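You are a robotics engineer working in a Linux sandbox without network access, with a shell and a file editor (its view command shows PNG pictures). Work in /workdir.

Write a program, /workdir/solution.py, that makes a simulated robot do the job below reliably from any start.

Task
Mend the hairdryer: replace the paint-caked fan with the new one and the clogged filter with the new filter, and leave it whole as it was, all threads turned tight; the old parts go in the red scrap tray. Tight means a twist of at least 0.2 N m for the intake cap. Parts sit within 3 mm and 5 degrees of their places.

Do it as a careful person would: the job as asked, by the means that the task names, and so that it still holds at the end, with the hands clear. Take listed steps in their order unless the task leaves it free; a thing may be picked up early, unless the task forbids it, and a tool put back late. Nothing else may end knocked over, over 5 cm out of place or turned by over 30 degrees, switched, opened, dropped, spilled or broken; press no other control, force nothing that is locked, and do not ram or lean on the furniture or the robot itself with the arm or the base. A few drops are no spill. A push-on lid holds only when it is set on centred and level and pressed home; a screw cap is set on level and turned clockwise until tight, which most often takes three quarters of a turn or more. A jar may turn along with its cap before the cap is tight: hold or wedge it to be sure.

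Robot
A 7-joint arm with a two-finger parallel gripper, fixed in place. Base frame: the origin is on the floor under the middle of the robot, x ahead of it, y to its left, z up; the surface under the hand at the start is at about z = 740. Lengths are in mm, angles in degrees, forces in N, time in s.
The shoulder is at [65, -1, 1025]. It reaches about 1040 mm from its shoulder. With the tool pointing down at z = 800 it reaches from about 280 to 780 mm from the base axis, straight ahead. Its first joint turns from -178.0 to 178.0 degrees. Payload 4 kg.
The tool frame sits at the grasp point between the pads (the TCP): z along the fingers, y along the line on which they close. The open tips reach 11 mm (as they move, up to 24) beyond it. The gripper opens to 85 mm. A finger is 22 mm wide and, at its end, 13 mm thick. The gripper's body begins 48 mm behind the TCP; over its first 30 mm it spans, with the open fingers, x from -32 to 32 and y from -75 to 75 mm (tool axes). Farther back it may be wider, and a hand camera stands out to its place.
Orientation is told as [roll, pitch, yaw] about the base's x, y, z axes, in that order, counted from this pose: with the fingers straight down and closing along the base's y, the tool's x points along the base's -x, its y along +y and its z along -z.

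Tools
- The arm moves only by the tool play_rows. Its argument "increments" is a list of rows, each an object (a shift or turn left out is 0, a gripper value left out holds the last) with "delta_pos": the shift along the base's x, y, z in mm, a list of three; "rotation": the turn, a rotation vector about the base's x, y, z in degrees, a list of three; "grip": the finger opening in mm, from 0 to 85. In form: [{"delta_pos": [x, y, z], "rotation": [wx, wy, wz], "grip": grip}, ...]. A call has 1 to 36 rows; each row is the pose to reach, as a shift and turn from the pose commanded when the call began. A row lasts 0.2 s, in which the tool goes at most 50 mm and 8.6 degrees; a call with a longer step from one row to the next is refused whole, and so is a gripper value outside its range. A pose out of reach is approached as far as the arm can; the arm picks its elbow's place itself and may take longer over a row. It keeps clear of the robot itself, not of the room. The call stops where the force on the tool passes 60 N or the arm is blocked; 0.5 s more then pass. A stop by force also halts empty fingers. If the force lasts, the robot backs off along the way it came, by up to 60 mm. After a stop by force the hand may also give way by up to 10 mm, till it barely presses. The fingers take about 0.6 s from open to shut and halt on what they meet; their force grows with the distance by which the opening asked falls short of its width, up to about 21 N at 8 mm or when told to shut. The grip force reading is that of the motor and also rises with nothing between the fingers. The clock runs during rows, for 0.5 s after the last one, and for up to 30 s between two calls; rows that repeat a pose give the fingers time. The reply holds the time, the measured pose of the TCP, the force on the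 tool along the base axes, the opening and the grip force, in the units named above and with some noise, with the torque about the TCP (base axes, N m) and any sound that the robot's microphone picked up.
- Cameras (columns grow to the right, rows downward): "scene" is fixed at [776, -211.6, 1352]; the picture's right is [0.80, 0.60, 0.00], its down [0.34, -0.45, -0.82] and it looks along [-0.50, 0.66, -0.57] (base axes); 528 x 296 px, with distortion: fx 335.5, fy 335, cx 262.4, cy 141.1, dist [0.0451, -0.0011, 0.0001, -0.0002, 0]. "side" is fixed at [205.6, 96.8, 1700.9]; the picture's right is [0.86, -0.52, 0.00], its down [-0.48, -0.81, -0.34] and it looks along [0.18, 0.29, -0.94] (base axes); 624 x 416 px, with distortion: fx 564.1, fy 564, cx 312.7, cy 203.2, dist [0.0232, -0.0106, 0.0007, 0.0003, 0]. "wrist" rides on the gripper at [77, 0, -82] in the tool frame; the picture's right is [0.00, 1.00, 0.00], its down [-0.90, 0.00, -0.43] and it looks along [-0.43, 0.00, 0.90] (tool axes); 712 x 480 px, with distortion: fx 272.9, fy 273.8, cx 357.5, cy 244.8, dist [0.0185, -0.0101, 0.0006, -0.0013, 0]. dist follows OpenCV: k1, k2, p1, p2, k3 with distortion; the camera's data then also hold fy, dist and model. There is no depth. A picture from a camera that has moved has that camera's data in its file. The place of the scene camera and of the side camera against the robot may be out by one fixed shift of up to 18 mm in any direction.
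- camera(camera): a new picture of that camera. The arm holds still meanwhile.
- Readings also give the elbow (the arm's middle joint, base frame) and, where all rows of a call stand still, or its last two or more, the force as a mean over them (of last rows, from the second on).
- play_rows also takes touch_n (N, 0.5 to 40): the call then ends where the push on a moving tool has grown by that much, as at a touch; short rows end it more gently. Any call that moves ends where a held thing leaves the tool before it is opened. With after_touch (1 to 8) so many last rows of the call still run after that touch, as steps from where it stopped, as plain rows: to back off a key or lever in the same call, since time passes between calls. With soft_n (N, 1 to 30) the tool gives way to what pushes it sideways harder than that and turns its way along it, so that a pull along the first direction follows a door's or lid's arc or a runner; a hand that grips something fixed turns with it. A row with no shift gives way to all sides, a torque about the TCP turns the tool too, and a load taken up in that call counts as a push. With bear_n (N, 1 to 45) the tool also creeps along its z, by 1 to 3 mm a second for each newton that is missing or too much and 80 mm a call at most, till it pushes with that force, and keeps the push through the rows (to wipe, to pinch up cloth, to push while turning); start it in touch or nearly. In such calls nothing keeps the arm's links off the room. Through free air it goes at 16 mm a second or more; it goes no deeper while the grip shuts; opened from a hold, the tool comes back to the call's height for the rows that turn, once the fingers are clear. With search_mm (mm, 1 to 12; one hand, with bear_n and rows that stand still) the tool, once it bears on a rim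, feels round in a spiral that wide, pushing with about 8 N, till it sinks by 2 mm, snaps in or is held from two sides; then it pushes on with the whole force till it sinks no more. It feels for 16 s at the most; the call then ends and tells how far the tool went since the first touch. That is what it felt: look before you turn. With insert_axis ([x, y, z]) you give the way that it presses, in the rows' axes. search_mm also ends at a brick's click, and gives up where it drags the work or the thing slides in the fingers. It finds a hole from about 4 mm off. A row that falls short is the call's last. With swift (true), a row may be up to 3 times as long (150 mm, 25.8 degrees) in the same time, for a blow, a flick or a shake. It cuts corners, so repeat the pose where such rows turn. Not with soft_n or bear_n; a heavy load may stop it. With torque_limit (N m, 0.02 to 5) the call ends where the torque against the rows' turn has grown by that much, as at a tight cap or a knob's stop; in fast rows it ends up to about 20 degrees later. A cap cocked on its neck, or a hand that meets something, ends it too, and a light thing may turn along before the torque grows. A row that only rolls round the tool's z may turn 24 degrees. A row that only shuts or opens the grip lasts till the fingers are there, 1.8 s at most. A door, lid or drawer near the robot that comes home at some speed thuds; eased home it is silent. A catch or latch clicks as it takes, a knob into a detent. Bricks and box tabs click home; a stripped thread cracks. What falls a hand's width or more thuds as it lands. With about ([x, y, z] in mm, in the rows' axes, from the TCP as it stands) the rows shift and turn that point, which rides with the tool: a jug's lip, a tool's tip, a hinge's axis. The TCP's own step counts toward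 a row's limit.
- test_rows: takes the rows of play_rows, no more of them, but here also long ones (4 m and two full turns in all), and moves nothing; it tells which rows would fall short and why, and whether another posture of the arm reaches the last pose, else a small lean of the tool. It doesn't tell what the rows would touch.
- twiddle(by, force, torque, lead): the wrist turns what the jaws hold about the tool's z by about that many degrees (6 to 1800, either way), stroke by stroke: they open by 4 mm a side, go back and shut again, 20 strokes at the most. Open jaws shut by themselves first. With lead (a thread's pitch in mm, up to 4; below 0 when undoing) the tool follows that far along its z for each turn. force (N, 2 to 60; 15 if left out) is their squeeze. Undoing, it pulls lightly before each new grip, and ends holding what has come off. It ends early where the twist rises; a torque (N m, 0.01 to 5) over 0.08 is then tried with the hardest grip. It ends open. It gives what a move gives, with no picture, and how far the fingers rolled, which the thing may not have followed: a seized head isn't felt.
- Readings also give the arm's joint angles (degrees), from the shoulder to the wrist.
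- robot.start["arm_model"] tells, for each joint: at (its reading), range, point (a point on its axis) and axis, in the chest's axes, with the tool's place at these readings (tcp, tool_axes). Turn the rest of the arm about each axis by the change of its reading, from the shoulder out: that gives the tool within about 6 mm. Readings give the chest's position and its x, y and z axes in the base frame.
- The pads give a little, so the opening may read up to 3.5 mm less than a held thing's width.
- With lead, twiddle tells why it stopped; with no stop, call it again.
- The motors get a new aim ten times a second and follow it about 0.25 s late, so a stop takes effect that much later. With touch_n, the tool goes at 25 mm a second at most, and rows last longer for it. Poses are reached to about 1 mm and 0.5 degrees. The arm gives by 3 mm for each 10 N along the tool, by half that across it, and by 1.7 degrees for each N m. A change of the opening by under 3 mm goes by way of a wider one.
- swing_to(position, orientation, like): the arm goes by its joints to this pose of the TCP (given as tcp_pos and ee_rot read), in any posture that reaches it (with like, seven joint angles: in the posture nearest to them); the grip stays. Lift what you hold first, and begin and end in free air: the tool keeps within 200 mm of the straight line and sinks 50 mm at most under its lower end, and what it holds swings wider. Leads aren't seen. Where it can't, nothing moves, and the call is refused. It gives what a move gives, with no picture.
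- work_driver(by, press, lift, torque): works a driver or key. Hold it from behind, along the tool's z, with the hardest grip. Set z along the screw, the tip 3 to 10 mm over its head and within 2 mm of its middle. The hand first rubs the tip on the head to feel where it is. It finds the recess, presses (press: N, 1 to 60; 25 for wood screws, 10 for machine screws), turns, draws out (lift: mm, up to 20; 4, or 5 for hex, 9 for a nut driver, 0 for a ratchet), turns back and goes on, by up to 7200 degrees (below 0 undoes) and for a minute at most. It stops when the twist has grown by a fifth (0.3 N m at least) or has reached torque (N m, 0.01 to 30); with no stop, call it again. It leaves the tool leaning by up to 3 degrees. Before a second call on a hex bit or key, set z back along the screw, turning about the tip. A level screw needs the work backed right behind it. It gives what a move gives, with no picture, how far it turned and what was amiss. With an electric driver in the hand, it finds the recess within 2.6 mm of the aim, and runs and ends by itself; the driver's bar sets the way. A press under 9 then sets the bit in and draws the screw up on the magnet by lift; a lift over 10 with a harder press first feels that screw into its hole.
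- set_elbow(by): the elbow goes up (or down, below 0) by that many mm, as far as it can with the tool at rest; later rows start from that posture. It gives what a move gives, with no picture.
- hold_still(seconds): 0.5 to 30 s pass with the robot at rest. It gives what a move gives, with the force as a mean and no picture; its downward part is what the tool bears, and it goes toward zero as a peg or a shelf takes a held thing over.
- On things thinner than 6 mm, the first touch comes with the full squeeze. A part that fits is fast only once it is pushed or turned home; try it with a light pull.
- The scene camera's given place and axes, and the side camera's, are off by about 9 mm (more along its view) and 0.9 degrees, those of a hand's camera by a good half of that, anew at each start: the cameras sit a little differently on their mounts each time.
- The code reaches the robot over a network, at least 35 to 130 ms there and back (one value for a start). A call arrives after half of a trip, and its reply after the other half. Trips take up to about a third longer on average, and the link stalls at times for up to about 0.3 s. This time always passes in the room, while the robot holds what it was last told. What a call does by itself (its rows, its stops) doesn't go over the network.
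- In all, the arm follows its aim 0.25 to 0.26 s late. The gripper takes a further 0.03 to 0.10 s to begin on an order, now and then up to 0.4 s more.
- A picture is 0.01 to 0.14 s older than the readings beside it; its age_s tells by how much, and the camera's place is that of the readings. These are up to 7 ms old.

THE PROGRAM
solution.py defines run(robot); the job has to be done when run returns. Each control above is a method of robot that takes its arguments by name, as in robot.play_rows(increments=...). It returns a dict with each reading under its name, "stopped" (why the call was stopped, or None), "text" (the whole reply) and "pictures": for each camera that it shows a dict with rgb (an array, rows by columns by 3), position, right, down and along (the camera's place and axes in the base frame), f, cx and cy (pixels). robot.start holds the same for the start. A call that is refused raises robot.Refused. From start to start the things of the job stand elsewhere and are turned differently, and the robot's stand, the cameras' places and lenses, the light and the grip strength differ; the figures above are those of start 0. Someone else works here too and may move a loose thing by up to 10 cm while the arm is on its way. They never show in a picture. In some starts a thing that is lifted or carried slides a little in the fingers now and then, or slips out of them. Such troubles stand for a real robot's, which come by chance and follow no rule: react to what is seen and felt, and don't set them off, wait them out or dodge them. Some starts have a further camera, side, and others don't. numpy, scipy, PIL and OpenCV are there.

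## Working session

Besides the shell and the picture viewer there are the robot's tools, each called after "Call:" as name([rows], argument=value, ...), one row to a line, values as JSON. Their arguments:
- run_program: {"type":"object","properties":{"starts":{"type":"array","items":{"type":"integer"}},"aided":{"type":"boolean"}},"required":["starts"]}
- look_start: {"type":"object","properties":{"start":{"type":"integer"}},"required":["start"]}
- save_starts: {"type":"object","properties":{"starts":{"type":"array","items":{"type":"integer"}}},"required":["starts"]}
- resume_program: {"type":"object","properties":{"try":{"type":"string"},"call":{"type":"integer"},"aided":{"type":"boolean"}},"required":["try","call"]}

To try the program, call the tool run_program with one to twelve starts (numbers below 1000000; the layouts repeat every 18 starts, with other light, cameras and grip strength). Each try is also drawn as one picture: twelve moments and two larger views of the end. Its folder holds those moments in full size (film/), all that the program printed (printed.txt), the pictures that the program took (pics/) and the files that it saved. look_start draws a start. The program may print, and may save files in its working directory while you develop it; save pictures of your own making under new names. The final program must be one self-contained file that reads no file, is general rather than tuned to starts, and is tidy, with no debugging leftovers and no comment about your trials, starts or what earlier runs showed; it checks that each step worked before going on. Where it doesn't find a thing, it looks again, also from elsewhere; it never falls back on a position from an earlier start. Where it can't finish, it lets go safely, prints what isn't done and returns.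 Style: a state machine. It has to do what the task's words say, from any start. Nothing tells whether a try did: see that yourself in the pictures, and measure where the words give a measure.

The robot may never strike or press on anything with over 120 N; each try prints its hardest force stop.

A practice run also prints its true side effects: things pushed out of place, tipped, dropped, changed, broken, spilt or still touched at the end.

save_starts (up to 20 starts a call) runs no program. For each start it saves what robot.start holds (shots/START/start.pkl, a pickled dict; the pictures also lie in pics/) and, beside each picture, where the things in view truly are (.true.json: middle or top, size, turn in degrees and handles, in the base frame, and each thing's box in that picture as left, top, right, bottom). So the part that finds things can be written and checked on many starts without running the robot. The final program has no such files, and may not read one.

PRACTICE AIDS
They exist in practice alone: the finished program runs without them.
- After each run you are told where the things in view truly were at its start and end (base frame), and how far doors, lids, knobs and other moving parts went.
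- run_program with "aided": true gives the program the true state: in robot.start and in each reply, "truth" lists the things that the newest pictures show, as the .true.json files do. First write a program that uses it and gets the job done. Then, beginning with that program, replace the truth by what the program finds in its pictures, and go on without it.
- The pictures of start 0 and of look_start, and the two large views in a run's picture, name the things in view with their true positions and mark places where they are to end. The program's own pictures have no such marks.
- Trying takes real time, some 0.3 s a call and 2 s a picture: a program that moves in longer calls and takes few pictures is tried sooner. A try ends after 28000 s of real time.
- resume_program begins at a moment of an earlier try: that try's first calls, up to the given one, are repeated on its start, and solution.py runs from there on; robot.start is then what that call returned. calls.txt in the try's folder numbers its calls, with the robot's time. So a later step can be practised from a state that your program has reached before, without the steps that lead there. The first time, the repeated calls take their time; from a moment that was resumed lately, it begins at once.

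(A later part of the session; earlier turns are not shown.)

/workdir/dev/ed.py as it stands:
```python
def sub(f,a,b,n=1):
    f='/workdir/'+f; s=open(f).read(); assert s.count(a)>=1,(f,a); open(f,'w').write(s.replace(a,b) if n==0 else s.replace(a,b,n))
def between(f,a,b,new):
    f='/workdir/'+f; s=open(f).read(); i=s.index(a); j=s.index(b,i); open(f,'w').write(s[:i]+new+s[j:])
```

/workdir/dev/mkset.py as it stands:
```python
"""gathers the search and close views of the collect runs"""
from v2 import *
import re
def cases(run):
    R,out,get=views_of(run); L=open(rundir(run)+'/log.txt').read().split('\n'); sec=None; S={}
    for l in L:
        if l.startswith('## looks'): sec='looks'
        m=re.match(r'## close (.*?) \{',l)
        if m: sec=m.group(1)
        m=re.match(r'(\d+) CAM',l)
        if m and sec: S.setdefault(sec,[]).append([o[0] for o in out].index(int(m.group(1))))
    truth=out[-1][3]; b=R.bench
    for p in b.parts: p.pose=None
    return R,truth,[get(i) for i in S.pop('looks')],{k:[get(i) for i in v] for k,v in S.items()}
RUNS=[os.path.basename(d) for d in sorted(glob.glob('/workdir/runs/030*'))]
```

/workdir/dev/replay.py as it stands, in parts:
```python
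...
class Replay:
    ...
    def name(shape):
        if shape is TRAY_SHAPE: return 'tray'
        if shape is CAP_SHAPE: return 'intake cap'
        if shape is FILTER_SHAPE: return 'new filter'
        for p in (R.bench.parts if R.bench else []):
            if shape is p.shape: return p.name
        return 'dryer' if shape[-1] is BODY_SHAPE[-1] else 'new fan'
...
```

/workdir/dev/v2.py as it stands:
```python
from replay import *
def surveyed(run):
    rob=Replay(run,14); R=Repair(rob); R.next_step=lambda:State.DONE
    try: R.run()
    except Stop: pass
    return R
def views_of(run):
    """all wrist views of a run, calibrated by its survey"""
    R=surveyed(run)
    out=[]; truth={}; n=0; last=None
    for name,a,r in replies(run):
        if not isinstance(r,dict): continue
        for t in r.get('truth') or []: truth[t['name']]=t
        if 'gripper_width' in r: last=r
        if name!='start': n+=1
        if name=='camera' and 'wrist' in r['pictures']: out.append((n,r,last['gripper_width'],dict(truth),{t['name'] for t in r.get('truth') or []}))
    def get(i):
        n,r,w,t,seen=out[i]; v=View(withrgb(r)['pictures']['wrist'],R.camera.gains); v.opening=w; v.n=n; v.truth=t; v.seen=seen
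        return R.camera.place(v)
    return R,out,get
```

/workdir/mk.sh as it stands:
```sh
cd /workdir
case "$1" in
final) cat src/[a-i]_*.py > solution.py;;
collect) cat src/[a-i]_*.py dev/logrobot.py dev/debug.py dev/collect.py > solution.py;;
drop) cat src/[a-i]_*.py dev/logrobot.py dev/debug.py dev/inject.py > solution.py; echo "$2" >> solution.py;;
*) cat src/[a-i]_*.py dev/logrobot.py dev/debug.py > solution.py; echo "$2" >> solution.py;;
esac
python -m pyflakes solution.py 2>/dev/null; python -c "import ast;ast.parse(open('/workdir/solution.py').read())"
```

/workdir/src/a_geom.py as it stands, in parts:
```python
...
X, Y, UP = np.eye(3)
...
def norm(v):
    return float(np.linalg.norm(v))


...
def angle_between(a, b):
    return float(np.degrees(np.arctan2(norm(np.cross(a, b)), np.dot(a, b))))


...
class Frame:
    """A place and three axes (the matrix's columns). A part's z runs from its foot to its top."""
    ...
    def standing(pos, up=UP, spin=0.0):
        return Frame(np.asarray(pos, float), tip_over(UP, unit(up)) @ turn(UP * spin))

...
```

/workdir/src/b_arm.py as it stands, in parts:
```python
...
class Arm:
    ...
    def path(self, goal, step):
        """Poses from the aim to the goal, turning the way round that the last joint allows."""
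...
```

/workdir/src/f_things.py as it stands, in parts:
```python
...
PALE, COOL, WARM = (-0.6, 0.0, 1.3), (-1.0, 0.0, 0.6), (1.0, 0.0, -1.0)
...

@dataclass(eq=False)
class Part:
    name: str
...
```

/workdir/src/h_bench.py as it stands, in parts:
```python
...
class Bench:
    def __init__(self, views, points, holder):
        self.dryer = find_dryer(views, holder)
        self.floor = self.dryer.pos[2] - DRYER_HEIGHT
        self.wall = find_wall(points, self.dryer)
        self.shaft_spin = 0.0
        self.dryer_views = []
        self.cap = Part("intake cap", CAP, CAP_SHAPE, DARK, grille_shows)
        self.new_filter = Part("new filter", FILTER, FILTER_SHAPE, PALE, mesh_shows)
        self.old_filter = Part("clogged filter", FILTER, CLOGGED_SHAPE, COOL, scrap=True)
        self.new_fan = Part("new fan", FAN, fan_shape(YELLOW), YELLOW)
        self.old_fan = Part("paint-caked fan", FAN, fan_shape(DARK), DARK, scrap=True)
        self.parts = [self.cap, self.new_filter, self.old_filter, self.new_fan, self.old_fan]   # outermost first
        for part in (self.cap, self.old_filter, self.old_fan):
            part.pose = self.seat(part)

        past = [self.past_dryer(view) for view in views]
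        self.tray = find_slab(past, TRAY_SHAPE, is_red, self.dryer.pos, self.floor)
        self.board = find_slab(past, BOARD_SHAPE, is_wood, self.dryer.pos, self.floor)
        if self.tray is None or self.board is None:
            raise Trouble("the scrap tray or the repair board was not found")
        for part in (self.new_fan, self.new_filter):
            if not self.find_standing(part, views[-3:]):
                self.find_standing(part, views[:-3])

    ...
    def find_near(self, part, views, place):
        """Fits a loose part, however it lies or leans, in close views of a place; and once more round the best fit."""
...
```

```bash
cd /workdir/dev; export OMP_NUM_THREADS=1; cd ..; sh mk.sh; cd dev; (timeout 560 python t35.py 0 > /tmp/t35_0.txt 2>&1 &); timeout 560 python t35.py 1 > /tmp/t35_1.txt 2>&1; sleep 5; cat /tmp/t35_0.txt /tmp/t35_1.txt
```

```text
310 new filte z764 t180 | tilt 180 err 1.9 s 0.64 ev 180 | cpu 55 17 |  0/5 0/3 . . 0/1 0/6 0/6 .
310 new fan   z759 t  0 | tilt   0 err 2.0 s 0.89 ev 107 | cpu 82 32 |  0/1 0/1 0/1 . . 0/1 0/1 0/1
310 paint-cak z763 t  0 | tilt   1 err 2.3 s 0.73 ev  75 | cpu 38 13 |  . . 0/1 0/2 0/1 0/1 . 0/1
312 intake ca z777 t140 | tilt 139 err 1.1 s 0.84 ev 150 | cpu 16 15 |  0/1 0/2 . . . 1/2 x/0 .
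312 new filte z762 t170 | tilt 170 err 1.9 s 0.70 ev 210 | cpu 38 11 |  1/4 2/3 x/1 . . x/4 0/3 .
312 clogged f z774 t 90 | tilt  89 err 1.9 s 0.85 ev 109 | cpu 9 6 |  . . 0/1 0/1 0/2 3/4 . 0/1
312 new fan   z759 t  0 | tilt   0 err 1.9 s 0.92 ev 114 | cpu 68 32 |  0/1 0/1 0/1 . 0/1 . 0/1 .
312 paint-cak z763 t123 | tilt 123 err 1.7 s 0.69 ev  65 | cpu 43 26 |  0/2 . 0/1 0/1 0/1 0/1 . 0/1
311 new filte z764 t  0 | tilt   0 err 1.4 s 0.68 ev 218 | cpu 49 17 |  0/3 0/1 . . 0/1 1/4 0/2 .
311 clogged f z770 t 90 | tilt  90 err 1.3 s 0.72 ev  96 | cpu 20 7 |  0/4 0/1 0/2 . 0/1 1/3 x/0 0/1
311 new fan   z756 t 13 | tilt  13 err 1.5 s 0.91 ev 119 | cpu 120 24 |  0/1 0/1 0/1 0/1 0/1 0/1 0/1 0/1
311 paint-cak z759 t  0 | tilt   0 err 2.2 s 0.87 ev 106 | cpu 31 14 |  0/1 0/1 . . . 0/1 0/1 x/0
313 intake ca z764 t180 | tilt 180 err 1.5 s 0.89 ev 162 | cpu 16 13 |  . 1/2 . . x/0 . 0/1 .
313 new filte z770 t 90 | tilt  90 err 1.3 s 0.57 ev  96 | cpu 31 10 |  0/1 0/1 . . 0/1 4/6 0/2 .
313 clogged f z768 t  0 | tilt 180 err 1.6 s 0.89 ev 127 | cpu 14 7 |  . . 0/2 0/2 0/1 1/4 . 0/1
313 new fan   z759 t  0 | tilt   0 err 1.5 s 0.93 ev 113 | cpu 74 28 |  0/1 0/1 0/1 . . 0/1 0/1 .
```

```bash
cd /workdir/dev; export OMP_NUM_THREADS=1; pkill -f t35.py; cat > t39.py <<'EOF'
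from mkset import *
import time
rng=np.random.default_rng(int(sys.argv[1]))
for run in RUNS[3:][int(sys.argv[1])::2]:
    R,truth,looks,close=cases(run); b=R.bench
    for part in b.parts:
        if part.name not in close: continue
        t=truth[part.name]; c=np.array(t['centre'])
        for o in b.parts: o.pose=None if o is part or truth[o.name]['centre'][2]<700 else Frame.standing(truth[o.name]['centre'])
        t1=time.process_time(); fits=[]; bl=b.believe; b.believe=lambda p,f,*a:(fits.append(f),bl(p,f,*a))[1]
        ok=b.find_near(part,close[part.name],np.array([*(c[:2]+rng.normal(0,7,2)),b.floor])); b.believe=bl
        f=fits[0] if fits else None
        print(run[9:],part.name[:9].ljust(9),'z%d t%3d'%(c[2],t['tilt']),'| tilt %3.0f err %.1f s %.2f ev %3.0f'%(angle_between(part.pose.z,UP),norm(part.pose.pos-c),f.score,f.evidence) if ok else '| NOT FOUND','| cpu %.0f |'%(time.process_time()-t1),flush=True)
EOF
(timeout 560 python t39.py 0 > /tmp/t39_0.txt 2>&1 &); timeout 560 python t39.py 1 > /tmp/t39_1.txt 2>&1; while pgrep -f t39.py >/dev/null; do sleep 3; done; cat /tmp/t39_0.txt /tmp/t39_1.txt
```

```text
313 intake ca z764 t180 | tilt 180 err 1.5 s 0.89 ev 162 | cpu 13 |
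313 new filte z770 t 90 | tilt  90 err 1.3 s 0.57 ev  96 | cpu 10 |
313 clogged f z768 t  0 | tilt 180 err 1.6 s 0.89 ev 127 | cpu 4 |
313 new fan   z759 t  0 | tilt   0 err 1.5 s 0.93 ev 113 | cpu 23 |
313 paint-cak z764 t171 | tilt 170 err 1.4 s 0.71 ev  76 | cpu 13 |
315 intake ca z764 t180 | tilt 179 err 1.3 s 0.45 ev 114 | cpu 17 |
315 new filte z762 t171 | tilt 171 err 1.3 s 0.71 ev 214 | cpu 9 |
315 clogged f z764 t 90 | tilt  90 err 1.0 s 0.76 ev 100 | cpu 5 |
315 new fan   z759 t  0 | tilt   0 err 1.4 s 0.92 ev 112 | cpu 13 |
315 paint-cak z759 t  0 | tilt   0 err 1.5 s 0.92 ev 111 | cpu 17 |
317 intake ca z764 t  0 | tilt   0 err 1.3 s 0.79 ev 504 | cpu 20 |
317 new filte z764 t  0 | tilt   0 err 1.4 s 0.69 ev 212 | cpu 19 |
317 clogged f z883 t  4 | NOT FOUND | cpu 4 |
317 new fan   z759 t  0 | tilt   0 err 0.5 s 0.94 ev 117 | cpu 46 |
317 paint-cak z759 t  0 | tilt   0 err 0.4 s 0.94 ev 121 | cpu 26 |
314 intake ca z764 t180 | tilt 179 err 1.8 s 0.52 ev 190 | cpu 17 |
314 new filte z764 t  0 | tilt   0 err 0.9 s 0.67 ev 199 | cpu 10 |
314 clogged f z758 t180 | tilt 179 err 1.4 s 0.82 ev 119 | cpu 5 |
314 new fan   z759 t  0 | tilt   0 err 1.5 s 0.94 ev 117 | cpu 13 |
314 paint-cak z759 t  0 | tilt   0 err 2.0 s 0.90 ev 108 | cpu 13 |
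316 intake ca z769 t 90 | tilt  89 err 1.4 s 0.62 ev 138 | cpu 11 |
316 clogged f z774 t 90 | tilt  88 err 1.7 s 0.73 ev  92 | cpu 6 |
316 new fan   z759 t123 | tilt 124 err 1.4 s 0.67 ev  61 | cpu 24 |
```

```bash
cd /workdir; cat > /tmp/e.py <<'EOF'
import sys; sys.path.insert(0,'/workdir/dev')
from ed import *
sub('src/f_things.py','''@dataclass(eq=False)
class Part:''','''def either_end(*_):
    """The clogged filter's ends look alike, so the one that shows counts as its top."""
    return 1


@dataclass(eq=False)
class Part:''')
sub('src/h_bench.py','CLOGGED_SHAPE, COOL, scrap=True)','CLOGGED_SHAPE, COOL, either_end, scrap=True)')
EOF
python /tmp/e.py; sh mk.sh drop 'DROP_PARTS=("intake cap","new filter","new fan","clogged filter","paint-caked fan"); DROP_CHANCE=0.6; DROP_WHEN=(0.5,1.8); DROP_LEAN=8'; cat dev/drops.py; cat dev/st.sh
```

```text
"""what became of each dropped part"""
from replay import replies
import glob,sys,os,re
for d in sorted(sum([glob.glob(f'/workdir/runs/{p}*') for p in sys.argv[1:]],[])):
    L=open(d+'/log.txt').read().split('\n'); rep=[x[2] for x in replies(os.path.basename(d)) if isinstance(x[2],dict)]; n=0
    for i,l in enumerate(L):
        m=re.match(r'(\d+) ',l)
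        if m: n=int(m.group(1))
        if l.startswith('## dropped') or (l.startswith('!!') and 'left the' in l):
            part=[x for x in L[:i] if x.startswith('==')][-1]; part=' '.join(part.split()[2:4])
            t=next((t for r in rep[n+1:] for t in r.get('truth') or [] if t['name']==part),None)
            seq=[]
            for x in L[i+2:]:
                if x.startswith('## dropped'): break
                if x.startswith('==') and part in x: seq.append(x.split()[1][:4].lower())
                if x.startswith('!!'): seq.append('!'+x[13:45].replace('the '+part,'it').replace(' ','_'))
            s=' '.join(seq).replace('reco next ','').replace('loca gras lift','LGL').replace('set_ veri next','SV').replace('carr alig lowe','CAL')
            print(os.path.basename(d)[4:],n,part,l[-30:].split(' t ')[-1][:4],t and (t['centre'],t['tilt']),s[:260])
for d in /workdir/runs/$1*; do echo "$(basename $d): $(grep '^==\|^!!' $d/log.txt | awk '{printf "%s ",($1=="!!")?"!!":$2}' | sed 's/FIND_BENCH SURVEY NEXT_STEP //; s/LOCATE GRASP UNSCREW LIFT SET_DOWN VERIFY NEXT_STEP/./; s/LOCATE GRASP LIFT SET_DOWN VERIFY NEXT_STEP/./g; s/LOCATE GRASP LIFT CARRY ALIGN LOWER \(TIGHTEN \)*VERIFY NEXT_STEP/+/g; s/LOCATE GRASP LIFT/LGL/g; s/NEXT_STEP/>/g; s/FINAL_CHECK REPORT/end/')"; done
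```

Call:
run_program(starts=[301,304,307,320,321,322], aided=true)

```text
start 301: the program ran to its end; ended at 2670 s after 900 calls; force stops 0; side effects: td filter on the floor; picture: runs/031_start301/film.png
truly, at the start (base frame, mm): new fan middle [309.0, 554.0, 757.0], turned -33.0 degrees; new filter middle [446.0, 520.0, 764.0], turned 41.0 degrees; intake cap middle [521.0, 417.0, 901.0], turned -45.0 degrees; clogged filter middle [521.0, 417.0, 903.0], turned -45.0 degrees; red scrap tray top [677.0, 260.0, 750.0], turned -45.0 degrees
truly, at the end (base frame, mm): new fan middle [521.0, 417.0, 904.0], turned -45.0 degrees; new filter middle [-1062.0, 1600.0, 24.0], turned -103.0 degrees; intake cap middle [361.0, 464.0, 770.0], turned 151.0 degrees; paint-caked fan middle [658.0, 238.0, 763.0], turned -55.0 degrees; clogged filter middle [692.0, 287.0, 768.0], turned -180.0 degrees; red scrap tray top [677.0, 260.0, 750.0], turned -45.0 degrees; travel hairdryer middle [557.0, 381.0, 833.0], turned -45.0 degrees; iron holder middle [540.0, 398.0, 803.0], turned -45.0 degrees; repair board middle [543.0, 395.0, 743.0], turned -45.0 degrees; scrap tray middle [677.0, 260.0, 757.0], turned -45.0 degrees; hairdryer leaflet middle [692.0, 663.0, 873.0], turned -39.0 degrees
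Trouble in SET_DOWN: injected drop of the clogged filter
Trouble in LOCATE: the clogged filter is not where it was
Trouble in SET_DOWN: injected drop of the paint-caked fan
Trouble in CARRY: injected drop of the new filter
Trouble in SEARCH: the new filter was not found
Trouble in LOCATE: the new filter is not where it was
Trouble in SEARCH: the new filter was not found
Trouble in SEARCH: the new filter was not found
Trouble in SEARCH: the new filter was not found
Trouble in SEARCH: the new filter was not found
Trouble in LOCATE: the new filter is not where it was
Not done: the intake cap is not fitted; the new filter is not fitted; the new fan is not fitted
calls 900 pics 235 t 2670.2 cpu 1068

start 304: the program ran to its end; ended at 927 s after 359 calls; force stops 0; side effects: td old fan was dropped, not set down; picture: runs/031_start304/film.png
truly, at the start (base frame, mm): new fan middle [233.0, 662.0, 759.0], turned -165.0 degrees; new filter middle [325.0, 684.0, 764.0], turned -138.0 degrees; intake cap middle [450.0, 559.0, 901.0], turned -45.0 degrees; clogged filter middle [450.0, 558.0, 903.0], turned -45.0 degrees; red scrap tray top [607.0, 402.0, 750.0], turned -45.0 degrees
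truly, at the end (base frame, mm): new fan middle [451.0, 559.0, 904.0], turned 135.0 degrees; new filter middle [451.0, 558.0, 903.0], turned -166.0 degrees; intake cap middle [451.0, 559.0, 901.0], turned -39.0 degrees; paint-caked fan middle [561.0, 367.0, 770.0], turned -132.0 degrees; clogged filter middle [627.0, 424.0, 768.0], turned -132.0 degrees; red scrap tray top [607.0, 402.0, 750.0], turned -45.0 degrees; scrap tray middle [607.0, 402.0, 757.0], turned -45.0 degrees; travel hairdryer middle [486.0, 522.0, 833.0], turned -45.0 degrees; iron holder middle [469.0, 539.0, 803.0], turned -45.0 degrees; repair board middle [472.0, 536.0, 743.0], turned -45.0 degrees; hairdryer leaflet middle [609.0, 751.0, 873.0], turned -48.0 degrees
Trouble in SET_DOWN: injected drop of the intake cap
Trouble in SET_DOWN: injected drop of the paint-caked fan
Trouble in LOCATE: the new filter is not where it was
Trouble in CARRY: injected drop of the new filter
The dryer has its new fan and filter, its cap is tight, and the old parts lie in the tray.
calls 359 pics 83 t 926.8 cpu 295

start 307: the program ran to its end; ended at 2227 s after 683 calls; force stops 0; side effects: td old fan was dropped, not set down; picture: runs/031_start307/film.png
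truly, at the start (base frame, mm): new fan middle [291.0, 556.0, 759.0], turned -154.0 degrees; new filter middle [443.0, 726.0, 764.0], turned -57.0 degrees; intake cap middle [485.0, 523.0, 901.0], turned -45.0 degrees; clogged filter middle [485.0, 523.0, 903.0], turned -45.0 degrees; red scrap tray top [642.0, 366.0, 750.0], turned -45.0 degrees; travel hairdryer middle [521.0, 487.0, 833.0], turned -45.0 degrees; iron holder middle [504.0, 504.0, 803.0], turned -45.0 degrees; repair board middle [508.0, 501.0, 743.0], turned -45.0 degrees; scrap tray middle [642.0, 366.0, 757.0], turned -45.0 degrees
truly, at the end (base frame, mm): new fan middle [485.0, 523.0, 904.0], turned 136.0 degrees; new filter middle [450.0, 753.0, 762.0], turned -55.0 degrees; intake cap middle [579.0, 731.0, 769.0], turned -136.0 degrees; paint-caked fan middle [615.0, 462.0, 759.0], turned -129.0 degrees; clogged filter middle [622.0, 345.0, 768.0], turned -29.0 degrees; red scrap tray top [642.0, 366.0, 750.0], turned -45.0 degrees; travel hairdryer middle [521.0, 487.0, 833.0], turned -45.0 degrees; iron holder middle [504.0, 504.0, 803.0], turned -45.0 degrees; repair board middle [508.0, 501.0, 743.0], turned -45.0 degrees; scrap tray middle [642.0, 366.0, 757.0], turned -45.0 degrees; hairdryer leaflet middle [696.0, 783.0, 873.0], turned -46.0 degrees
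Trouble in SET_DOWN: injected drop of the intake cap
Trouble in SET_DOWN: injected drop of the paint-caked fan
Trouble in LOCATE: the hand finds no way to the paint-caked fan
Trouble in LOCATE: the hand finds no way to the paint-caked fan
Trouble in LOCATE: the hand finds no way to the paint-caked fan
Trouble in LOCATE: the hand finds no way to the paint-caked fan
Trouble in LOCATE: the hand finds no way to the paint-caked fan
Trouble in LOCATE: the hand finds no way to the paint-caked fan
Trouble in LOCATE: the hand finds no way to the paint-caked fan
Trouble in CARRY: injected drop of the new fan
Trouble in LOCATE: the hand finds no way to the new filter
Trouble in LOCATE: the hand finds no way to the new filter
Trouble in LOCATE: the hand finds no way to the new filter
Trouble in LOCATE: the hand finds no way to the new filter
Trouble in LOCATE: the hand finds no way to the new filter
Trouble in LOCATE: the new filter is not where it was
Trouble in LOCATE: the hand finds no way to the new filter
Trouble in LOCATE: the hand finds no way to the new filter
Not done: the intake cap is not fitted; the new filter is not fitted; the paint-caked fan is not in the tray
calls 683 pics 179 t 2226.9 cpu 1033

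start 320: the program ran to its end; ended at 783 s after 354 calls; force stops 0; side effects: none; picture: runs/031_start320/film.png
truly, at the start (base frame, mm): new fan middle [543.0, 378.0, 759.0], turned -55.0 degrees; new filter middle [492.0, 441.0, 764.0], turned 129.0 degrees; intake cap middle [450.0, 346.0, 901.0], turned -45.0 degrees; clogged filter middle [450.0, 346.0, 903.0], turned -45.0 degrees; red scrap tray top [607.0, 189.0, 750.0], turned -45.0 degrees; travel hairdryer middle [486.0, 310.0, 833.0], turned -45.0 degrees; iron holder middle [469.0, 327.0, 803.0], turned -45.0 degrees
truly, at the end (base frame, mm): new fan middle [451.0, 346.0, 904.0], turned 13.0 degrees; new filter middle [451.0, 346.0, 903.0], turned 118.0 degrees; intake cap middle [451.0, 346.0, 901.0], turned -115.0 degrees; paint-caked fan middle [586.0, 168.0, 763.0], turned -91.0 degrees; clogged filter middle [628.0, 211.0, 768.0], turned -130.0 degrees; red scrap tray top [607.0, 189.0, 750.0], turned -45.0 degrees; scrap tray middle [607.0, 189.0, 757.0], turned -45.0 degrees; travel hairdryer middle [486.0, 310.0, 833.0], turned -45.0 degrees; iron holder middle [469.0, 327.0, 803.0], turned -45.0 degrees; repair board middle [472.0, 324.0, 743.0], turned -45.0 degrees; hairdryer leaflet middle [654.0, 569.0, 873.0], turned -45.0 degrees
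Trouble in SET_DOWN: injected drop of the intake cap
Trouble in CARRY: injected drop of the new fan
Trouble in CARRY: injected drop of the new filter
Trouble in CARRY: injected drop of the intake cap
Trouble in GRASP: row 1 steps farther than a row can; nothing moved
Trouble in SET_DOWN: a move fell short
Trouble in RECOVER: a move fell short
Trouble in RECOVER: a move fell short
Trouble in RECOVER: a move fell short
The dryer has its new fan and filter, its cap is tight, and the old parts lie in the tray.
calls 353 pics 78 t 783.1 cpu 211

start 321: the program ran to its end; ended at 671 s after 285 calls; force stops 0; side effects: none; picture: runs/031_start321/film.png
truly, at the start (base frame, mm): new fan middle [316.0, 392.0, 759.0], turned 139.0 degrees; new filter middle [277.0, 454.0, 764.0], turned -165.0 degrees; intake cap middle [450.0, 417.0, 901.0], turned -45.0 degrees; clogged filter middle [450.0, 417.0, 903.0], turned -45.0 degrees; red scrap tray top [607.0, 260.0, 750.0], turned -45.0 degrees; travel hairdryer middle [486.0, 381.0, 833.0], turned -45.0 degrees
truly, at the end (base frame, mm): new fan middle [451.0, 417.0, 904.0], turned 136.0 degrees; new filter middle [451.0, 417.0, 903.0], turned -179.0 degrees; intake cap middle [451.0, 417.0, 901.0], turned 48.0 degrees; paint-caked fan middle [631.0, 291.0, 763.0], turned 63.0 degrees; clogged filter middle [585.0, 239.0, 768.0], turned -69.0 degrees; red scrap tray top [607.0, 260.0, 750.0], turned -45.0 degrees; scrap tray middle [607.0, 260.0, 757.0], turned -45.0 degrees; travel hairdryer middle [486.0, 381.0, 833.0], turned -45.0 degrees; iron holder middle [469.0, 398.0, 803.0], turned -45.0 degrees; repair board middle [472.0, 394.0, 743.0], turned -45.0 degrees; hairdryer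 leaflet middle [670.0, 620.0, 873.0], turned -41.0 degrees
Trouble in SET_DOWN: injected drop of the paint-caked fan
Trouble in CARRY: injected drop of the new fan
Trouble in CARRY: injected drop of the intake cap
The dryer has its new fan and filter, its cap is tight, and the old parts lie in the tray.
calls 285 pics 65 t 670.6 cpu 203

start 322: the program ran to its end; ended at 2868 s after 932 calls; force stops 0; side effects: td old filter was dropped, not set down; picture: runs/031_start322/film.png
truly, at the start (base frame, mm): new fan middle [233.0, 662.0, 759.0], turned -165.0 degrees; new filter middle [325.0, 684.0, 764.0], turned -138.0 degrees; intake cap middle [450.0, 559.0, 901.0], turned -45.0 degrees; clogged filter middle [450.0, 558.0, 903.0], turned -45.0 degrees; red scrap tray top [607.0, 402.0, 750.0], turned -45.0 degrees
truly, at the end (base frame, mm): new fan middle [451.0, 558.0, 904.0], turned -157.0 degrees; new filter middle [531.0, 670.0, 768.0], turned 165.0 degrees; intake cap middle [264.0, 620.0, 775.0], turned 14.0 degrees; paint-caked fan middle [578.0, 373.0, 763.0], turned -50.0 degrees; clogged filter middle [627.0, 426.0, 768.0], turned 24.0 degrees; red scrap tray top [607.0, 401.0, 750.0], turned -45.0 degrees; travel hairdryer middle [487.0, 523.0, 833.0], turned -44.0 degrees; iron holder middle [469.0, 539.0, 803.0], turned -45.0 degrees; repair board middle [472.0, 536.0, 743.0], turned -45.0 degrees; hairdryer leaflet middle [610.0, 751.0, 873.0], turned -48.0 degrees; scrap tray middle [607.0, 401.0, 757.0], turned -45.0 degrees
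Trouble in SET_DOWN: injected drop of the intake cap
Trouble in SET_DOWN: injected drop of the clogged filter
Trouble in SET_DOWN: injected drop of the paint-caked fan
Trouble in CARRY: injected drop of the new filter
Trouble in LOCATE: the new filter is not where it was
Trouble in SEARCH: the new filter was not found
Trouble in SEARCH: the new filter was not found
Trouble in SEARCH: the new filter was not found
Trouble in SEARCH: the new filter was not found
Trouble in SEARCH: the new filter was not found
Trouble in LOCATE: the new filter is not where it was
Not done: the intake cap is not fitted; the new filter is not fitted; the new fan is not fitted
calls 932 pics 235 t 2868.2 cpu 1282
```

```bash
cd /workdir/dev; export OMP_NUM_THREADS=1; python drops.py 031; cd ..; grep -h "side effects" runs/029*/*.txt 2>/dev/null | head; ls runs/031_start320
```

```text
start301 42 clogged filter 0.83 ([515.0, 404.0, 909.0], 27) sear next loca !it_is_not_where_ sear next LGL SV
start301 164 paint-caked fan 0.54 ([521.0, 416.0, 904.0], 2) sear next LGL SV
start301 239 new filter 1.58 ([-1062.0, 1600.0, 24.0], 90) sear !it_was_not_found') sear next loca !it_is_not_where_it_w sear !it_was_not_found') sear !it_was_not_found') sear !it_was_not_found') sear !it_was_not_found') sear next loca !it_is_not_where_it_w give repo
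start304 25 intake cap 1.09 ([373.0, 636.0, 770.0], 180) sear next
start304 74 paint-caked fan 1.64 ([561.0, 366.0, 770.0], 33) sear next !the_new_filter_is_not_where_it_w
start304 188 new filter 0.64 ([158.0, 785.0, 758.0], 0) sear next LGL CAL lowe veri next
start307 25 intake cap 1.79 ([579.0, 731.0, 769.0], 90) sear next
start307 89 paint-caked fan 1.70 ([615.0, 462.0, 759.0], 123) sear next loca !the_hand_finds_no_way_to_the_pai sear next loca !the_hand_finds_no_way_to_the_pai sear next loca !the_hand_finds_no_way_to_the_pai sear next loca !the_hand_finds_no_way_to_the_pai sear next loca !the_hand_finds_no_way_to_the_pai sear next loca 
start307 245 new fan 0.62 ([292.0, 556.0, 759.0], 0) sear next LGL CAL veri next !the_hand_finds_no_way_to_the_new loca next !the_hand_finds_no_way_to_the_new loca next !the_hand_finds_no_way_to_the_new loca next !the_hand_finds_no_way_to_the_new loca next !the_hand_finds_no_way_to_the_new !the_new_filter_is_not
start320 26 intake cap 1.53 ([338.0, 516.0, 770.0], 180) sear next
start320 94 new fan 1.03 ([539.0, 375.0, 759.0], 0) sear next LGL CAL veri next
start320 159 new filter 1.02 ([489.0, 437.0, 764.0], 0) sear next LGL CAL lowe veri next
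start320 232 intake cap 0.74 ([334.0, 412.0, 775.0], 90) sear next loca gras !row_1_steps_farther_than_a_row_c LGL carr set_ !h('a_move_fell_short') reco !h('a_move_fell_short') reco !h('a_move_fell_short') reco !h('a_move_fell_short') reco SV sear next LGL CAL tigh veri next
start321 63 paint-caked fan 0.78 ([560.0, 558.0, 753.0], 123) sear next LGL SV sear next
start321 134 new fan 1.04 ([325.0, 394.0, 759.0], 0) sear next LGL CAL veri next
start321 227 intake cap 1.64 ([292.0, 575.0, 770.0], 0) sear next LGL CAL tigh veri next
start322 25 intake cap 1.62 ([363.0, 644.0, 775.0], 90) sear next
start322 55 clogged filter 1.76 ([627.0, 426.0, 768.0], 0) sear next
start322 82 paint-caked fan 0.74 ([451.0, 558.0, 904.0], 2) sear next LGL SV
start322 152 new filter 1.80 ([531.0, 670.0, 768.0], 105) sear next loca !it_is_not_where_it_w sear !it_was_not_found') sear !it_was_not_found') sear !it_was_not_found') sear !it_was_not_found') sear !it_was_not_found') sear next loca !it_is_not_where_it_w give repo
calls.txt
film
film.png
log.txt
pics
printed.txt
replies.pkl
solution.py
```

```bash
cd /workdir; cat dev/sl.sh; grep -n "^==\|^!!\|^##" runs/031_start307/log.txt | sed -n 1,200p | awk '{$1=$1};1' | cut -c1-90 | sed -n '95,135p'; grep -n "new filter" runs/031_start307/log.txt | grep fit | cut -c1-200 | head -20
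```

```text
# show log: sl.sh run 'start pattern' nlines
grep -v ' CAM ' /workdir/runs/$1/log.txt | grep -m1 -A$3 -- "$2" | sed 's/stopped: stopped in row/STOP/; s/the force on the tool changed by as much as was asked.*/touch/; s/, /,/g' | cut -c1-170
648:== NEXT_STEP new filter call 345 cpu 526
649:== LOCATE new fan call 345 cpu 526
656:== NEXT_STEP new fan call 348 cpu 527
657:== LOCATE new filter call 348 cpu 527
658:!! Trouble('the hand finds no way to the new filter')
659:== RECOVER new filter call 348 cpu 527
662:== NEXT_STEP new filter call 350 cpu 527
663:== SEARCH new filter call 350 cpu 527
698:== NEXT_STEP new filter call 366 cpu 571
699:== LOCATE new fan call 366 cpu 571
706:== NEXT_STEP new fan call 369 cpu 571
707:== LOCATE new filter call 369 cpu 571
708:!! Trouble('the hand finds no way to the new filter')
709:== RECOVER new filter call 369 cpu 571
712:== NEXT_STEP new filter call 371 cpu 571
713:== SEARCH new filter call 371 cpu 571
831:== NEXT_STEP new filter call 443 cpu 675
832:== LOCATE new fan call 443 cpu 675
839:== NEXT_STEP new fan call 446 cpu 676
840:== LOCATE new filter call 446 cpu 676
841:!! Trouble('the hand finds no way to the new filter')
842:== RECOVER new filter call 446 cpu 676
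845:== NEXT_STEP new filter call 448 cpu 676
846:== SEARCH new filter call 448 cpu 676
878:== NEXT_STEP new filter call 464 cpu 720
879:== LOCATE new fan call 464 cpu 720
886:== NEXT_STEP new fan call 467 cpu 720
887:== LOCATE new filter call 467 cpu 720
888:!! Trouble('the hand finds no way to the new filter')
889:== RECOVER new filter call 467 cpu 721
892:== NEXT_STEP new filter call 469 cpu 721
893:== SEARCH new filter call 469 cpu 721
979:== NEXT_STEP new filter call 517 cpu 812
980:== LOCATE new filter call 517 cpu 812
986:!! Trouble('the new filter is not where it was')
987:== RECOVER new filter call 519 cpu 812
990:== NEXT_STEP new filter call 521 cpu 812
991:== SEARCH new filter call 521 cpu 812
1149:== NEXT_STEP new filter call 611 cpu 949
1150:== LOCATE new fan call 611 cpu 949
1157:== NEXT_STEP new fan call 614 cpu 950
574:    fit follow new filter v1 0.06 235 [443.8 725.5 764.5] tilt 0.6/-97 ch [ 0.1 -1.3 -0.   0.9 -0.1  0. ] TRUE [450.0, 753.0, 762.0] 10
575:    fit find_standing new filter v1 0.70 207 [450.7 754.1 762.8] tilt 10.0/45 ch [-0.6  0.8 -1.1 -7.1  7.1 -0. ] TRUE [450.0, 753.0, 762.0] 10
586:    fit stance new filter v1 0.32 64 [645.6 712.7 768.8] tilt 91.5/-41 ch [ 1.3 -2.9  1.2  5.2  1.5  0. ] TRUE [450.0, 753.0, 762.0] 10
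587:    fit stance new filter v1 0.43 60 [592.3 789.6 762.9] tilt 178.1/162 ch [ 1.5 -1.2  1.9 -0.6  1.8  0. ] TRUE [450.0, 753.0, 762.0] 10
588:    fit stance new filter v1 0.38 48 [547.3 404.8 766.3] tilt 173.2/-37 ch [-1.1 -1.  -1.5  4.1 -5.4 -0. ] TRUE [450.0, 753.0, 762.0] 10
589:    fit stance new filter v1 0.37 69 [613.4 752.4 760.9] tilt 168.4/143 ch [ 2.8 -0.9  3.9 -7.   9.3 -0. ] TRUE [450.0, 753.0, 762.0] 10
590:    fit stance new filter v1 0.46 55 [635.4 329.1 763.4] tilt 89.4/-134 ch [  6.7  -2.6   2.2 -10.2  -0.6   0. ] TRUE [450.0, 753.0, 762.0] 10
603:    fit stance new filter v3 0.22 487 [624.  298.6 767.4] tilt 94.8/46 ch [  2.8  -1.3   2.4 -10.1   4.8  -0. ] TRUE [450.0, 753.0, 762.0] 10
604:    fit stance new filter v3 0.17 439 [656.8 324.4 766.6] tilt 95.0/-31 ch [ 3.6 -2.8  2.7 -4.9  5.  -0. ] TRUE [450.0, 753.0, 762.0] 10
605:    fit stance new filter v3 0.24 445 [619.8 299.6 767.8] tilt 101.9/-134 ch [ 2.3 -3.2  2.8 -9.4 11.9 -0. ] TRUE [450.0, 753.0, 762.0] 10
606:    fit find_near new filter v3 0.24 446 [619.9 299.6 767.6] tilt 102.0/-134 ch [ 0.3  0.  -0.  -0.4  0.2 -0. ] TRUE [450.0, 753.0, 762.0] 10
620:    fit stance new filter v3 0.28 170 [600.2 798.4 774.3] tilt 139.9/-134 ch [ 1.1 -0.7  2.  -6.6 10.3 -0. ] TRUE [450.0, 753.0, 762.0] 10
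621:    fit stance new filter v3 0.29 283 [607.8 757.4 771.7] tilt 137.7/-138 ch [ 4.7 -3.9  1.8 -4.3  7.9  0. ] TRUE [450.0, 753.0, 762.0] 10
622:    fit stance new filter v3 0.28 172 [598.4 797.9 775.5] tilt 139.9/-134 ch [-0.4 -0.7  1.9 -6.4 10.2 -0. ] TRUE [450.0, 753.0, 762.0] 10
623:    fit find_near new filter v3 0.28 174 [598.6 797.3 775.8] tilt 140.3/-133 ch [-2.4 -0.1  0.  -0.2  0.3 -0. ] TRUE [450.0, 753.0, 762.0] 10
629:    fit stance new filter v1 0.63 159 [449.7 754.3 761.8] tilt 11.1/48 ch [ 3.5 -1.5 -2.1 -8.2  7.5  0. ] TRUE [450.0, 753.0, 762.0] 10
630:    fit stance new filter v1 0.53 74 [-31.2 180.4 765.8] tilt 16.2/63 ch [  0.   -2.9   1.9 -14.5   7.3   0. ] TRUE [450.0, 753.0, 762.0] 10
631:    fit stance new filter v1 0.37 101 [197.4 152.8 770. ] tilt 59.4/-178 ch [  0.1   0.5  -1.1  -2.  -30.6  -0. ] TRUE [450.0, 753.0, 762.0] 10
632:    fit stance new filter v1 0.38 101 [202.  141.  767.1] tilt 119.9/1 ch [ 3.1  0.2  3.3 -1.3 29.9  0. ] TRUE [450.0, 753.0, 762.0] 10
644:    fit stance new filter v3 0.74 608 [450.4 753.5 762.7] tilt 10.4/45 ch [ 4.2  0.2 -1.2 -7.4  7.3  0. ] TRUE [450.0, 753.0, 762.0] 10
```

View /workdir/runs/031_start307/film.png

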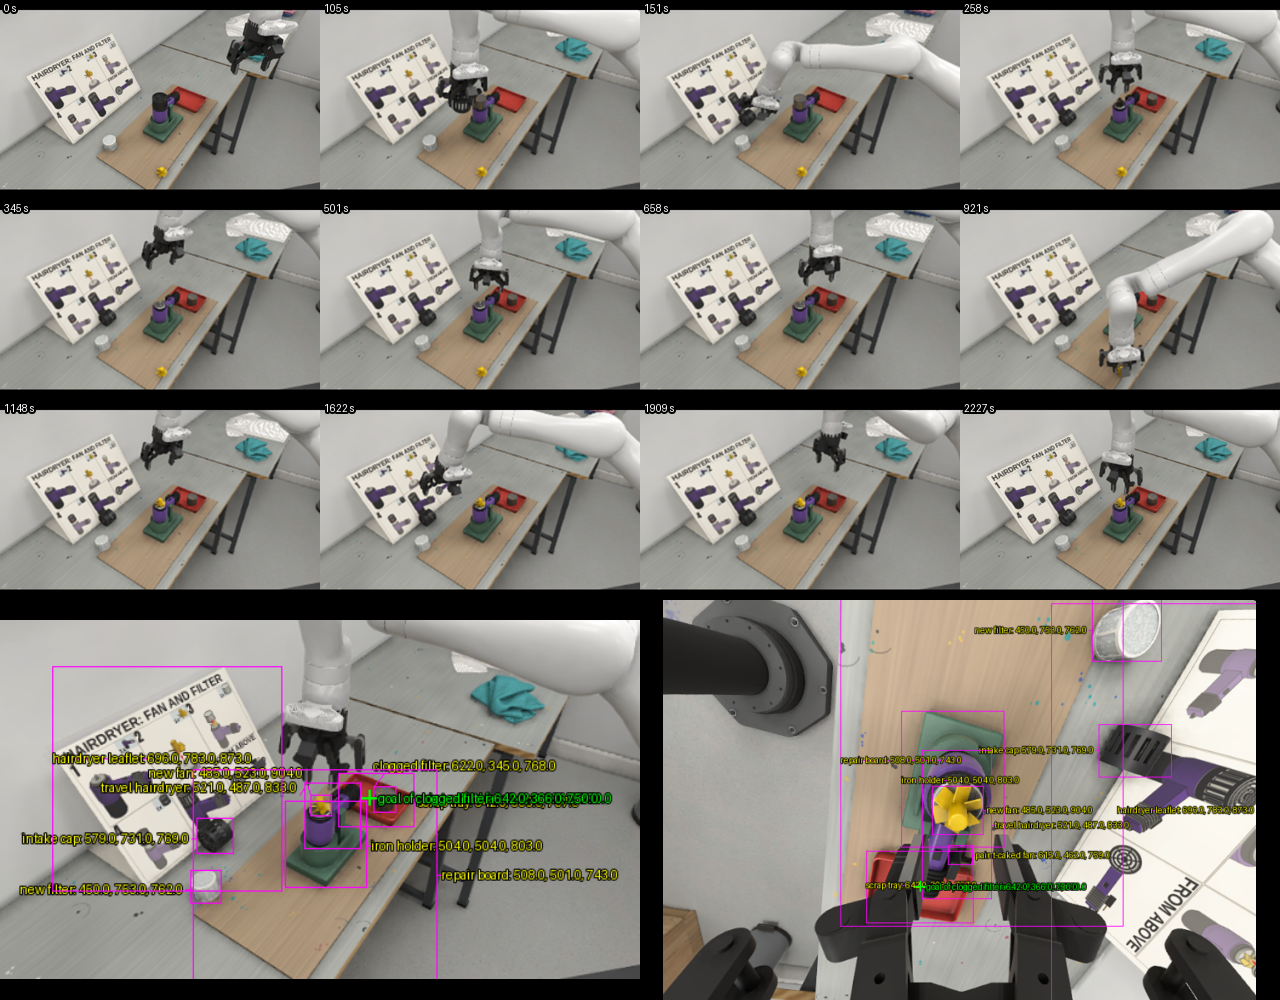

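```bash
cd /workdir; grep -n "" runs/031_start320/log.txt | grep -v " CAM " | awk -F: '$1>0' | sed -n '/## dropped intake cap t 0.74/,$p' | sed 's/stopped: stopped in row/STOP/; s/the force on the tool changed by as much as was asked.*/touch/; s/, /,/g' | cut -c1-210 | sed -n '18,85p'
```

```text
431:239 play [8] t=523.0 p=[351.3,382.4,968.0] r=[0.2,0.0,117.0] F=[-0.6,0.4,-0.1] w=85.2 j4=86.4 j7=-103.4 
432:240 play [3] t=524.2 p=[351.5,382.3,866.1] r=[0.2,0.1,117.1] F=[0.4,-0.7,-0.5] w=85.2 j4=95.2 j7=-99.9 
434:242 play [5] t=526.0 p=[350.1,382.5,968.6] r=[0.1,0.0,117.2] F=[0.9,0.1,0.7] w=85.2 j4=86.6 j7=-103.8 
435:243 play [15] t=529.6 p=[355.5,457.9,968.7] r=[0.0,0.1,-122.7] F=[0.5,0.7,0.6] w=85.2 j4=71.2 j7=-0.6 
436:244 play [3] t=530.9 p=[355.5,456.9,866.0] r=[0.0,0.0,-122.8] F=[0.3,-0.4,-0.1] w=85.2 j4=80.6 j7=-1.1 
438:246 play [5] t=532.6 p=[354.8,458.2,967.5] r=[0.0,0.1,-122.8] F=[-0.9,0.2,-0.1] w=85.2 j4=71.4 j7=-1.1 
439:247 play [16] t=536.5 p=[287.3,423.2,969.0] r=[-0.1,-0.1,-2.6] F=[0.9,-0.4,0.9] w=85.2 j4=84.9 j7=101.2 
440:248 play [3] t=537.7 p=[287.6,423.1,865.7] r=[0.0,0.0,-2.8] F=[-0.5,0.3,-0.7] w=85.2 j4=94.1 j7=96.8 
442:    fit stance intake cap v3 0.28 336 [331.6 421.1 770.5] tilt 103.3/-99 ch [ 4.8 -0.6  3.5 -9.2 13.3 -0. ] TRUE [334.0,412.0,775.0] 90
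443:    fit stance intake cap v3 0.10 319 [328.5 382.9 776.3] tilt 90.3/-105 ch [-1.   4.5 -2.8 -2.7  0.3 -0. ] TRUE [334.0,412.0,775.0] 90
444:    fit stance intake cap v3 0.58 578 [334.2 413.3 775.4] tilt 89.7/-91 ch [-0.   0.   8.2 18.8 -0.3  0. ] TRUE [334.0,412.0,775.0] 90
445:    fit find_near intake cap v3 0.58 578 [334.2 413.3 775.3] tilt 89.7/-91 ch [ 0.  0.  0.  0. -0.  0.] TRUE [334.0,412.0,775.0] 90
446:== NEXT_STEP intake cap call 249 cpu 173
447:== LOCATE new filter call 249 cpu 173
448:250 play [5] t=561.7 p=[286.6,422.9,969.5] r=[0.1,-0.1,-2.8] F=[0.0,0.7,0.6] w=85.2 j4=85.2 j7=100.6 
449:251 play [6] t=563.6 p=[451.0,343.2,968.4] r=[0.8,2.0,-32.5] F=[-0.3,-0.4,0.0] w=70.6 j4=76.7 j7=97.7 
451:    fit follow_dryer dryer v1 0.77 416 [450.8 346.7 901.2] tilt 2.2/-42 ch [-0.   0.  -0.   0.   0.1 -0. ] 
452:    fit follow_dryer dryer v2 0.75 891 [450.8 346.7 901.2] tilt 2.2/-42 ch [ 0.  -0.  -0.   0.   0.1 -0.1] 
453:    fit fit_on_seat new fan v1 0.00 92 [450.9 346.6 903.5] tilt 2.2/-42 ch [-0.  -0.  -0.  -0.   0.   1.1] TRUE [451.0,346.0,904.0] 2
454:    fit fit_on_seat new filter v1 0.78 279 [451.  346.6 903.3] tilt 2.4/-45 ch [ 0.1  0.1 -0.2  0.1  0.2 -0. ] TRUE [451.0,346.0,903.0] 2
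455:== NEXT_STEP new filter call 252 cpu 173
456:== LOCATE intake cap call 252 cpu 173
457:253 play [24] t=570.1 p=[373.8,394.0,975.7] r=[26.1,4.5,169.4] F=[-0.4,0.2,-0.5] w=80.5 j4=53.4 j7=-62.6 
458:254 play [12] t=573.1 p=[340.5,414.3,980.7] r=[9.0,36.6,104.5] F=[-0.1,-0.1,0.5] w=80.5 j4=39.1 j7=-131.8 out of reach,approached as far as the arm can: row 11 (row 11: joint 6 at its end (1 is at the shoul
460:    fit follow intake cap v1 0.95 76 [334.4 412.8 774.8] tilt 90.2/89 ch [-0.6  0.2 -0.1 -0.1  0.1 -0. ] TRUE [334.0,412.0,775.0] 90
461:== GRASP intake cap call 255 cpu 174
462:256 play [1] t=574.3 p=[341.5,414.1,980.7] r=[9.0,36.6,104.7] F=[-0.6,-0.9,0.1] w=80.5 j4=38.9 j7=-131.6 
463:257 play [5] t=576.0 p=[339.6,412.9,829.6] r=[9.1,36.6,104.7] F=[0.6,-0.5,-0.3] w=80.5 j4=51.2 j7=-136.3 
465:    fit follow intake cap v1 0.93 149 [334.  412.6 775.1] tilt 90.3/89 ch [ 0.3 -0.4 -0.2  0.1 -0.2 -0. ] TRUE [334.0,412.0,775.0] 90
466:    fit follow intake cap v2 0.92 225 [334.  412.6 775.1] tilt 90.4/89 ch [ 0.   0.1 -0.   0.  -0.1 -0. ] TRUE [334.0,412.0,775.0] 90
467:259 play [1] t=577.4 p=[340.0,413.7,819.3] r=[9.0,36.5,104.7] F=[0.0,0.0,0.3] w=80.5 j4=51.4 j7=-136.5 
468:260 play {'n': 8,'touch_n': 5} t=579.6 p=[340.3,414.4,781.9] r=[9.1,36.6,104.7] F=[-0.8,0.1,0.2] w=80.5 j4=51.4 j7=-137.3 
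469:REFUSED play_rows row 1 steps farther than a row can; nothing moved
470:!!  Refused('row 1 steps farther than a row can; nothing moved')
471:Traceback (most recent call last):
472:  File "solution.py",line 1722,in w
473:    return fn()
474:  File "solution.py",line 1446,in grasp
475:    arm.line_up(option.tool,0.8)
476:    ~~~~~~~~~~~^^^^^^^^^^^^^^^^^^
477:  File "solution.py",line 235,in line_up
478:    if self.play([Frame(self.aim.pos + 0.8 * miss,turn(0.7 * twist) @ self.aim.axes)]):
479:       ~~~~~~~~~^^^^^^^^^^^^^^^^^^^^^^^^^^^^^^^^^^^^^^^^^^^^^^^^^^^^^^^^^^^^^^^^^^^^^^^
480:  File "solution.py",line 191,in play
481:    stopped = self.note(self.robot.play_rows(increments=rows,**options))["stopped"]
482:                        ~~~~~~~~~~~~~~~~~~~~^^^^^^^^^^^^^^^^^^^^^^^^^^^^
483:  File "solution.py",line 1671,in call
484:    try: rep=fn(**k)
485:             ~~^^^^^
488:           ~~~~~~~~~~~~^^
491:Refused: row 1 steps farther than a row can; nothing moved
492:
493:== RECOVER intake cap call 260 cpu 174
494:261 hold {'seconds': 1.0} t=581.4 p=[340.3,414.5,782.1] r=[9.0,36.6,104.7] F=[0.0,-0.05,0.0] w=80.5 j4=51.5 j7=-137.3 
495:262 play [1] t=582.2 p=[340.3,414.5,782.1] r=[9.0,36.6,104.7] F=[-0.16,-0.03,-0.02] w=80.5 j4=51.5 j7=-137.3 
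496:263 play [8] t=584.5 p=[342.0,414.3,979.5] r=[9.0,36.5,104.6] F=[-0.5,0.1,0.0] w=80.5 j4=39.1 j7=-131.3 
497:== NEXT_STEP intake cap call 263 cpu 174
498:== LOCATE new filter call 263 cpu 174
499:264 play [8] t=586.7 p=[451.2,346.1,967.6] r=[0.8,-2.3,117.3] F=[0.0,-0.4,-1.1] w=70.5 j4=76.8 j7=-96.2 
501:    fit follow_dryer dryer v1 0.75 455 [450.2 347.2 901.2] tilt 2.2/-43 ch [-0.7 -0.1 -0.   0.   0.   0.3] 
502:    fit follow_dryer dryer v3 0.70 1345 [450.7 346.8 901.3] tilt 2.3/-43 ch [ 0.5  0.   0.2 -0.   0.  -0.1] 
503:    fit fit_on_seat new fan v1 0.00 93 [450.7 346.8 903.7] tilt 2.3/-43 ch [-0.  -0.   0.  -0.   0.  -3.1] TRUE [451.0,346.0,904.0] 2
504:    fit fit_on_seat new filter v1 0.79 280 [450.4 347.  903.7] tilt 1.9/-42 ch [-0.4 -0.1 -0.1  0.  -0.4  0. ] TRUE [451.0,346.0,903.0] 2
505:== NEXT_STEP new filter call 265 cpu 175
```

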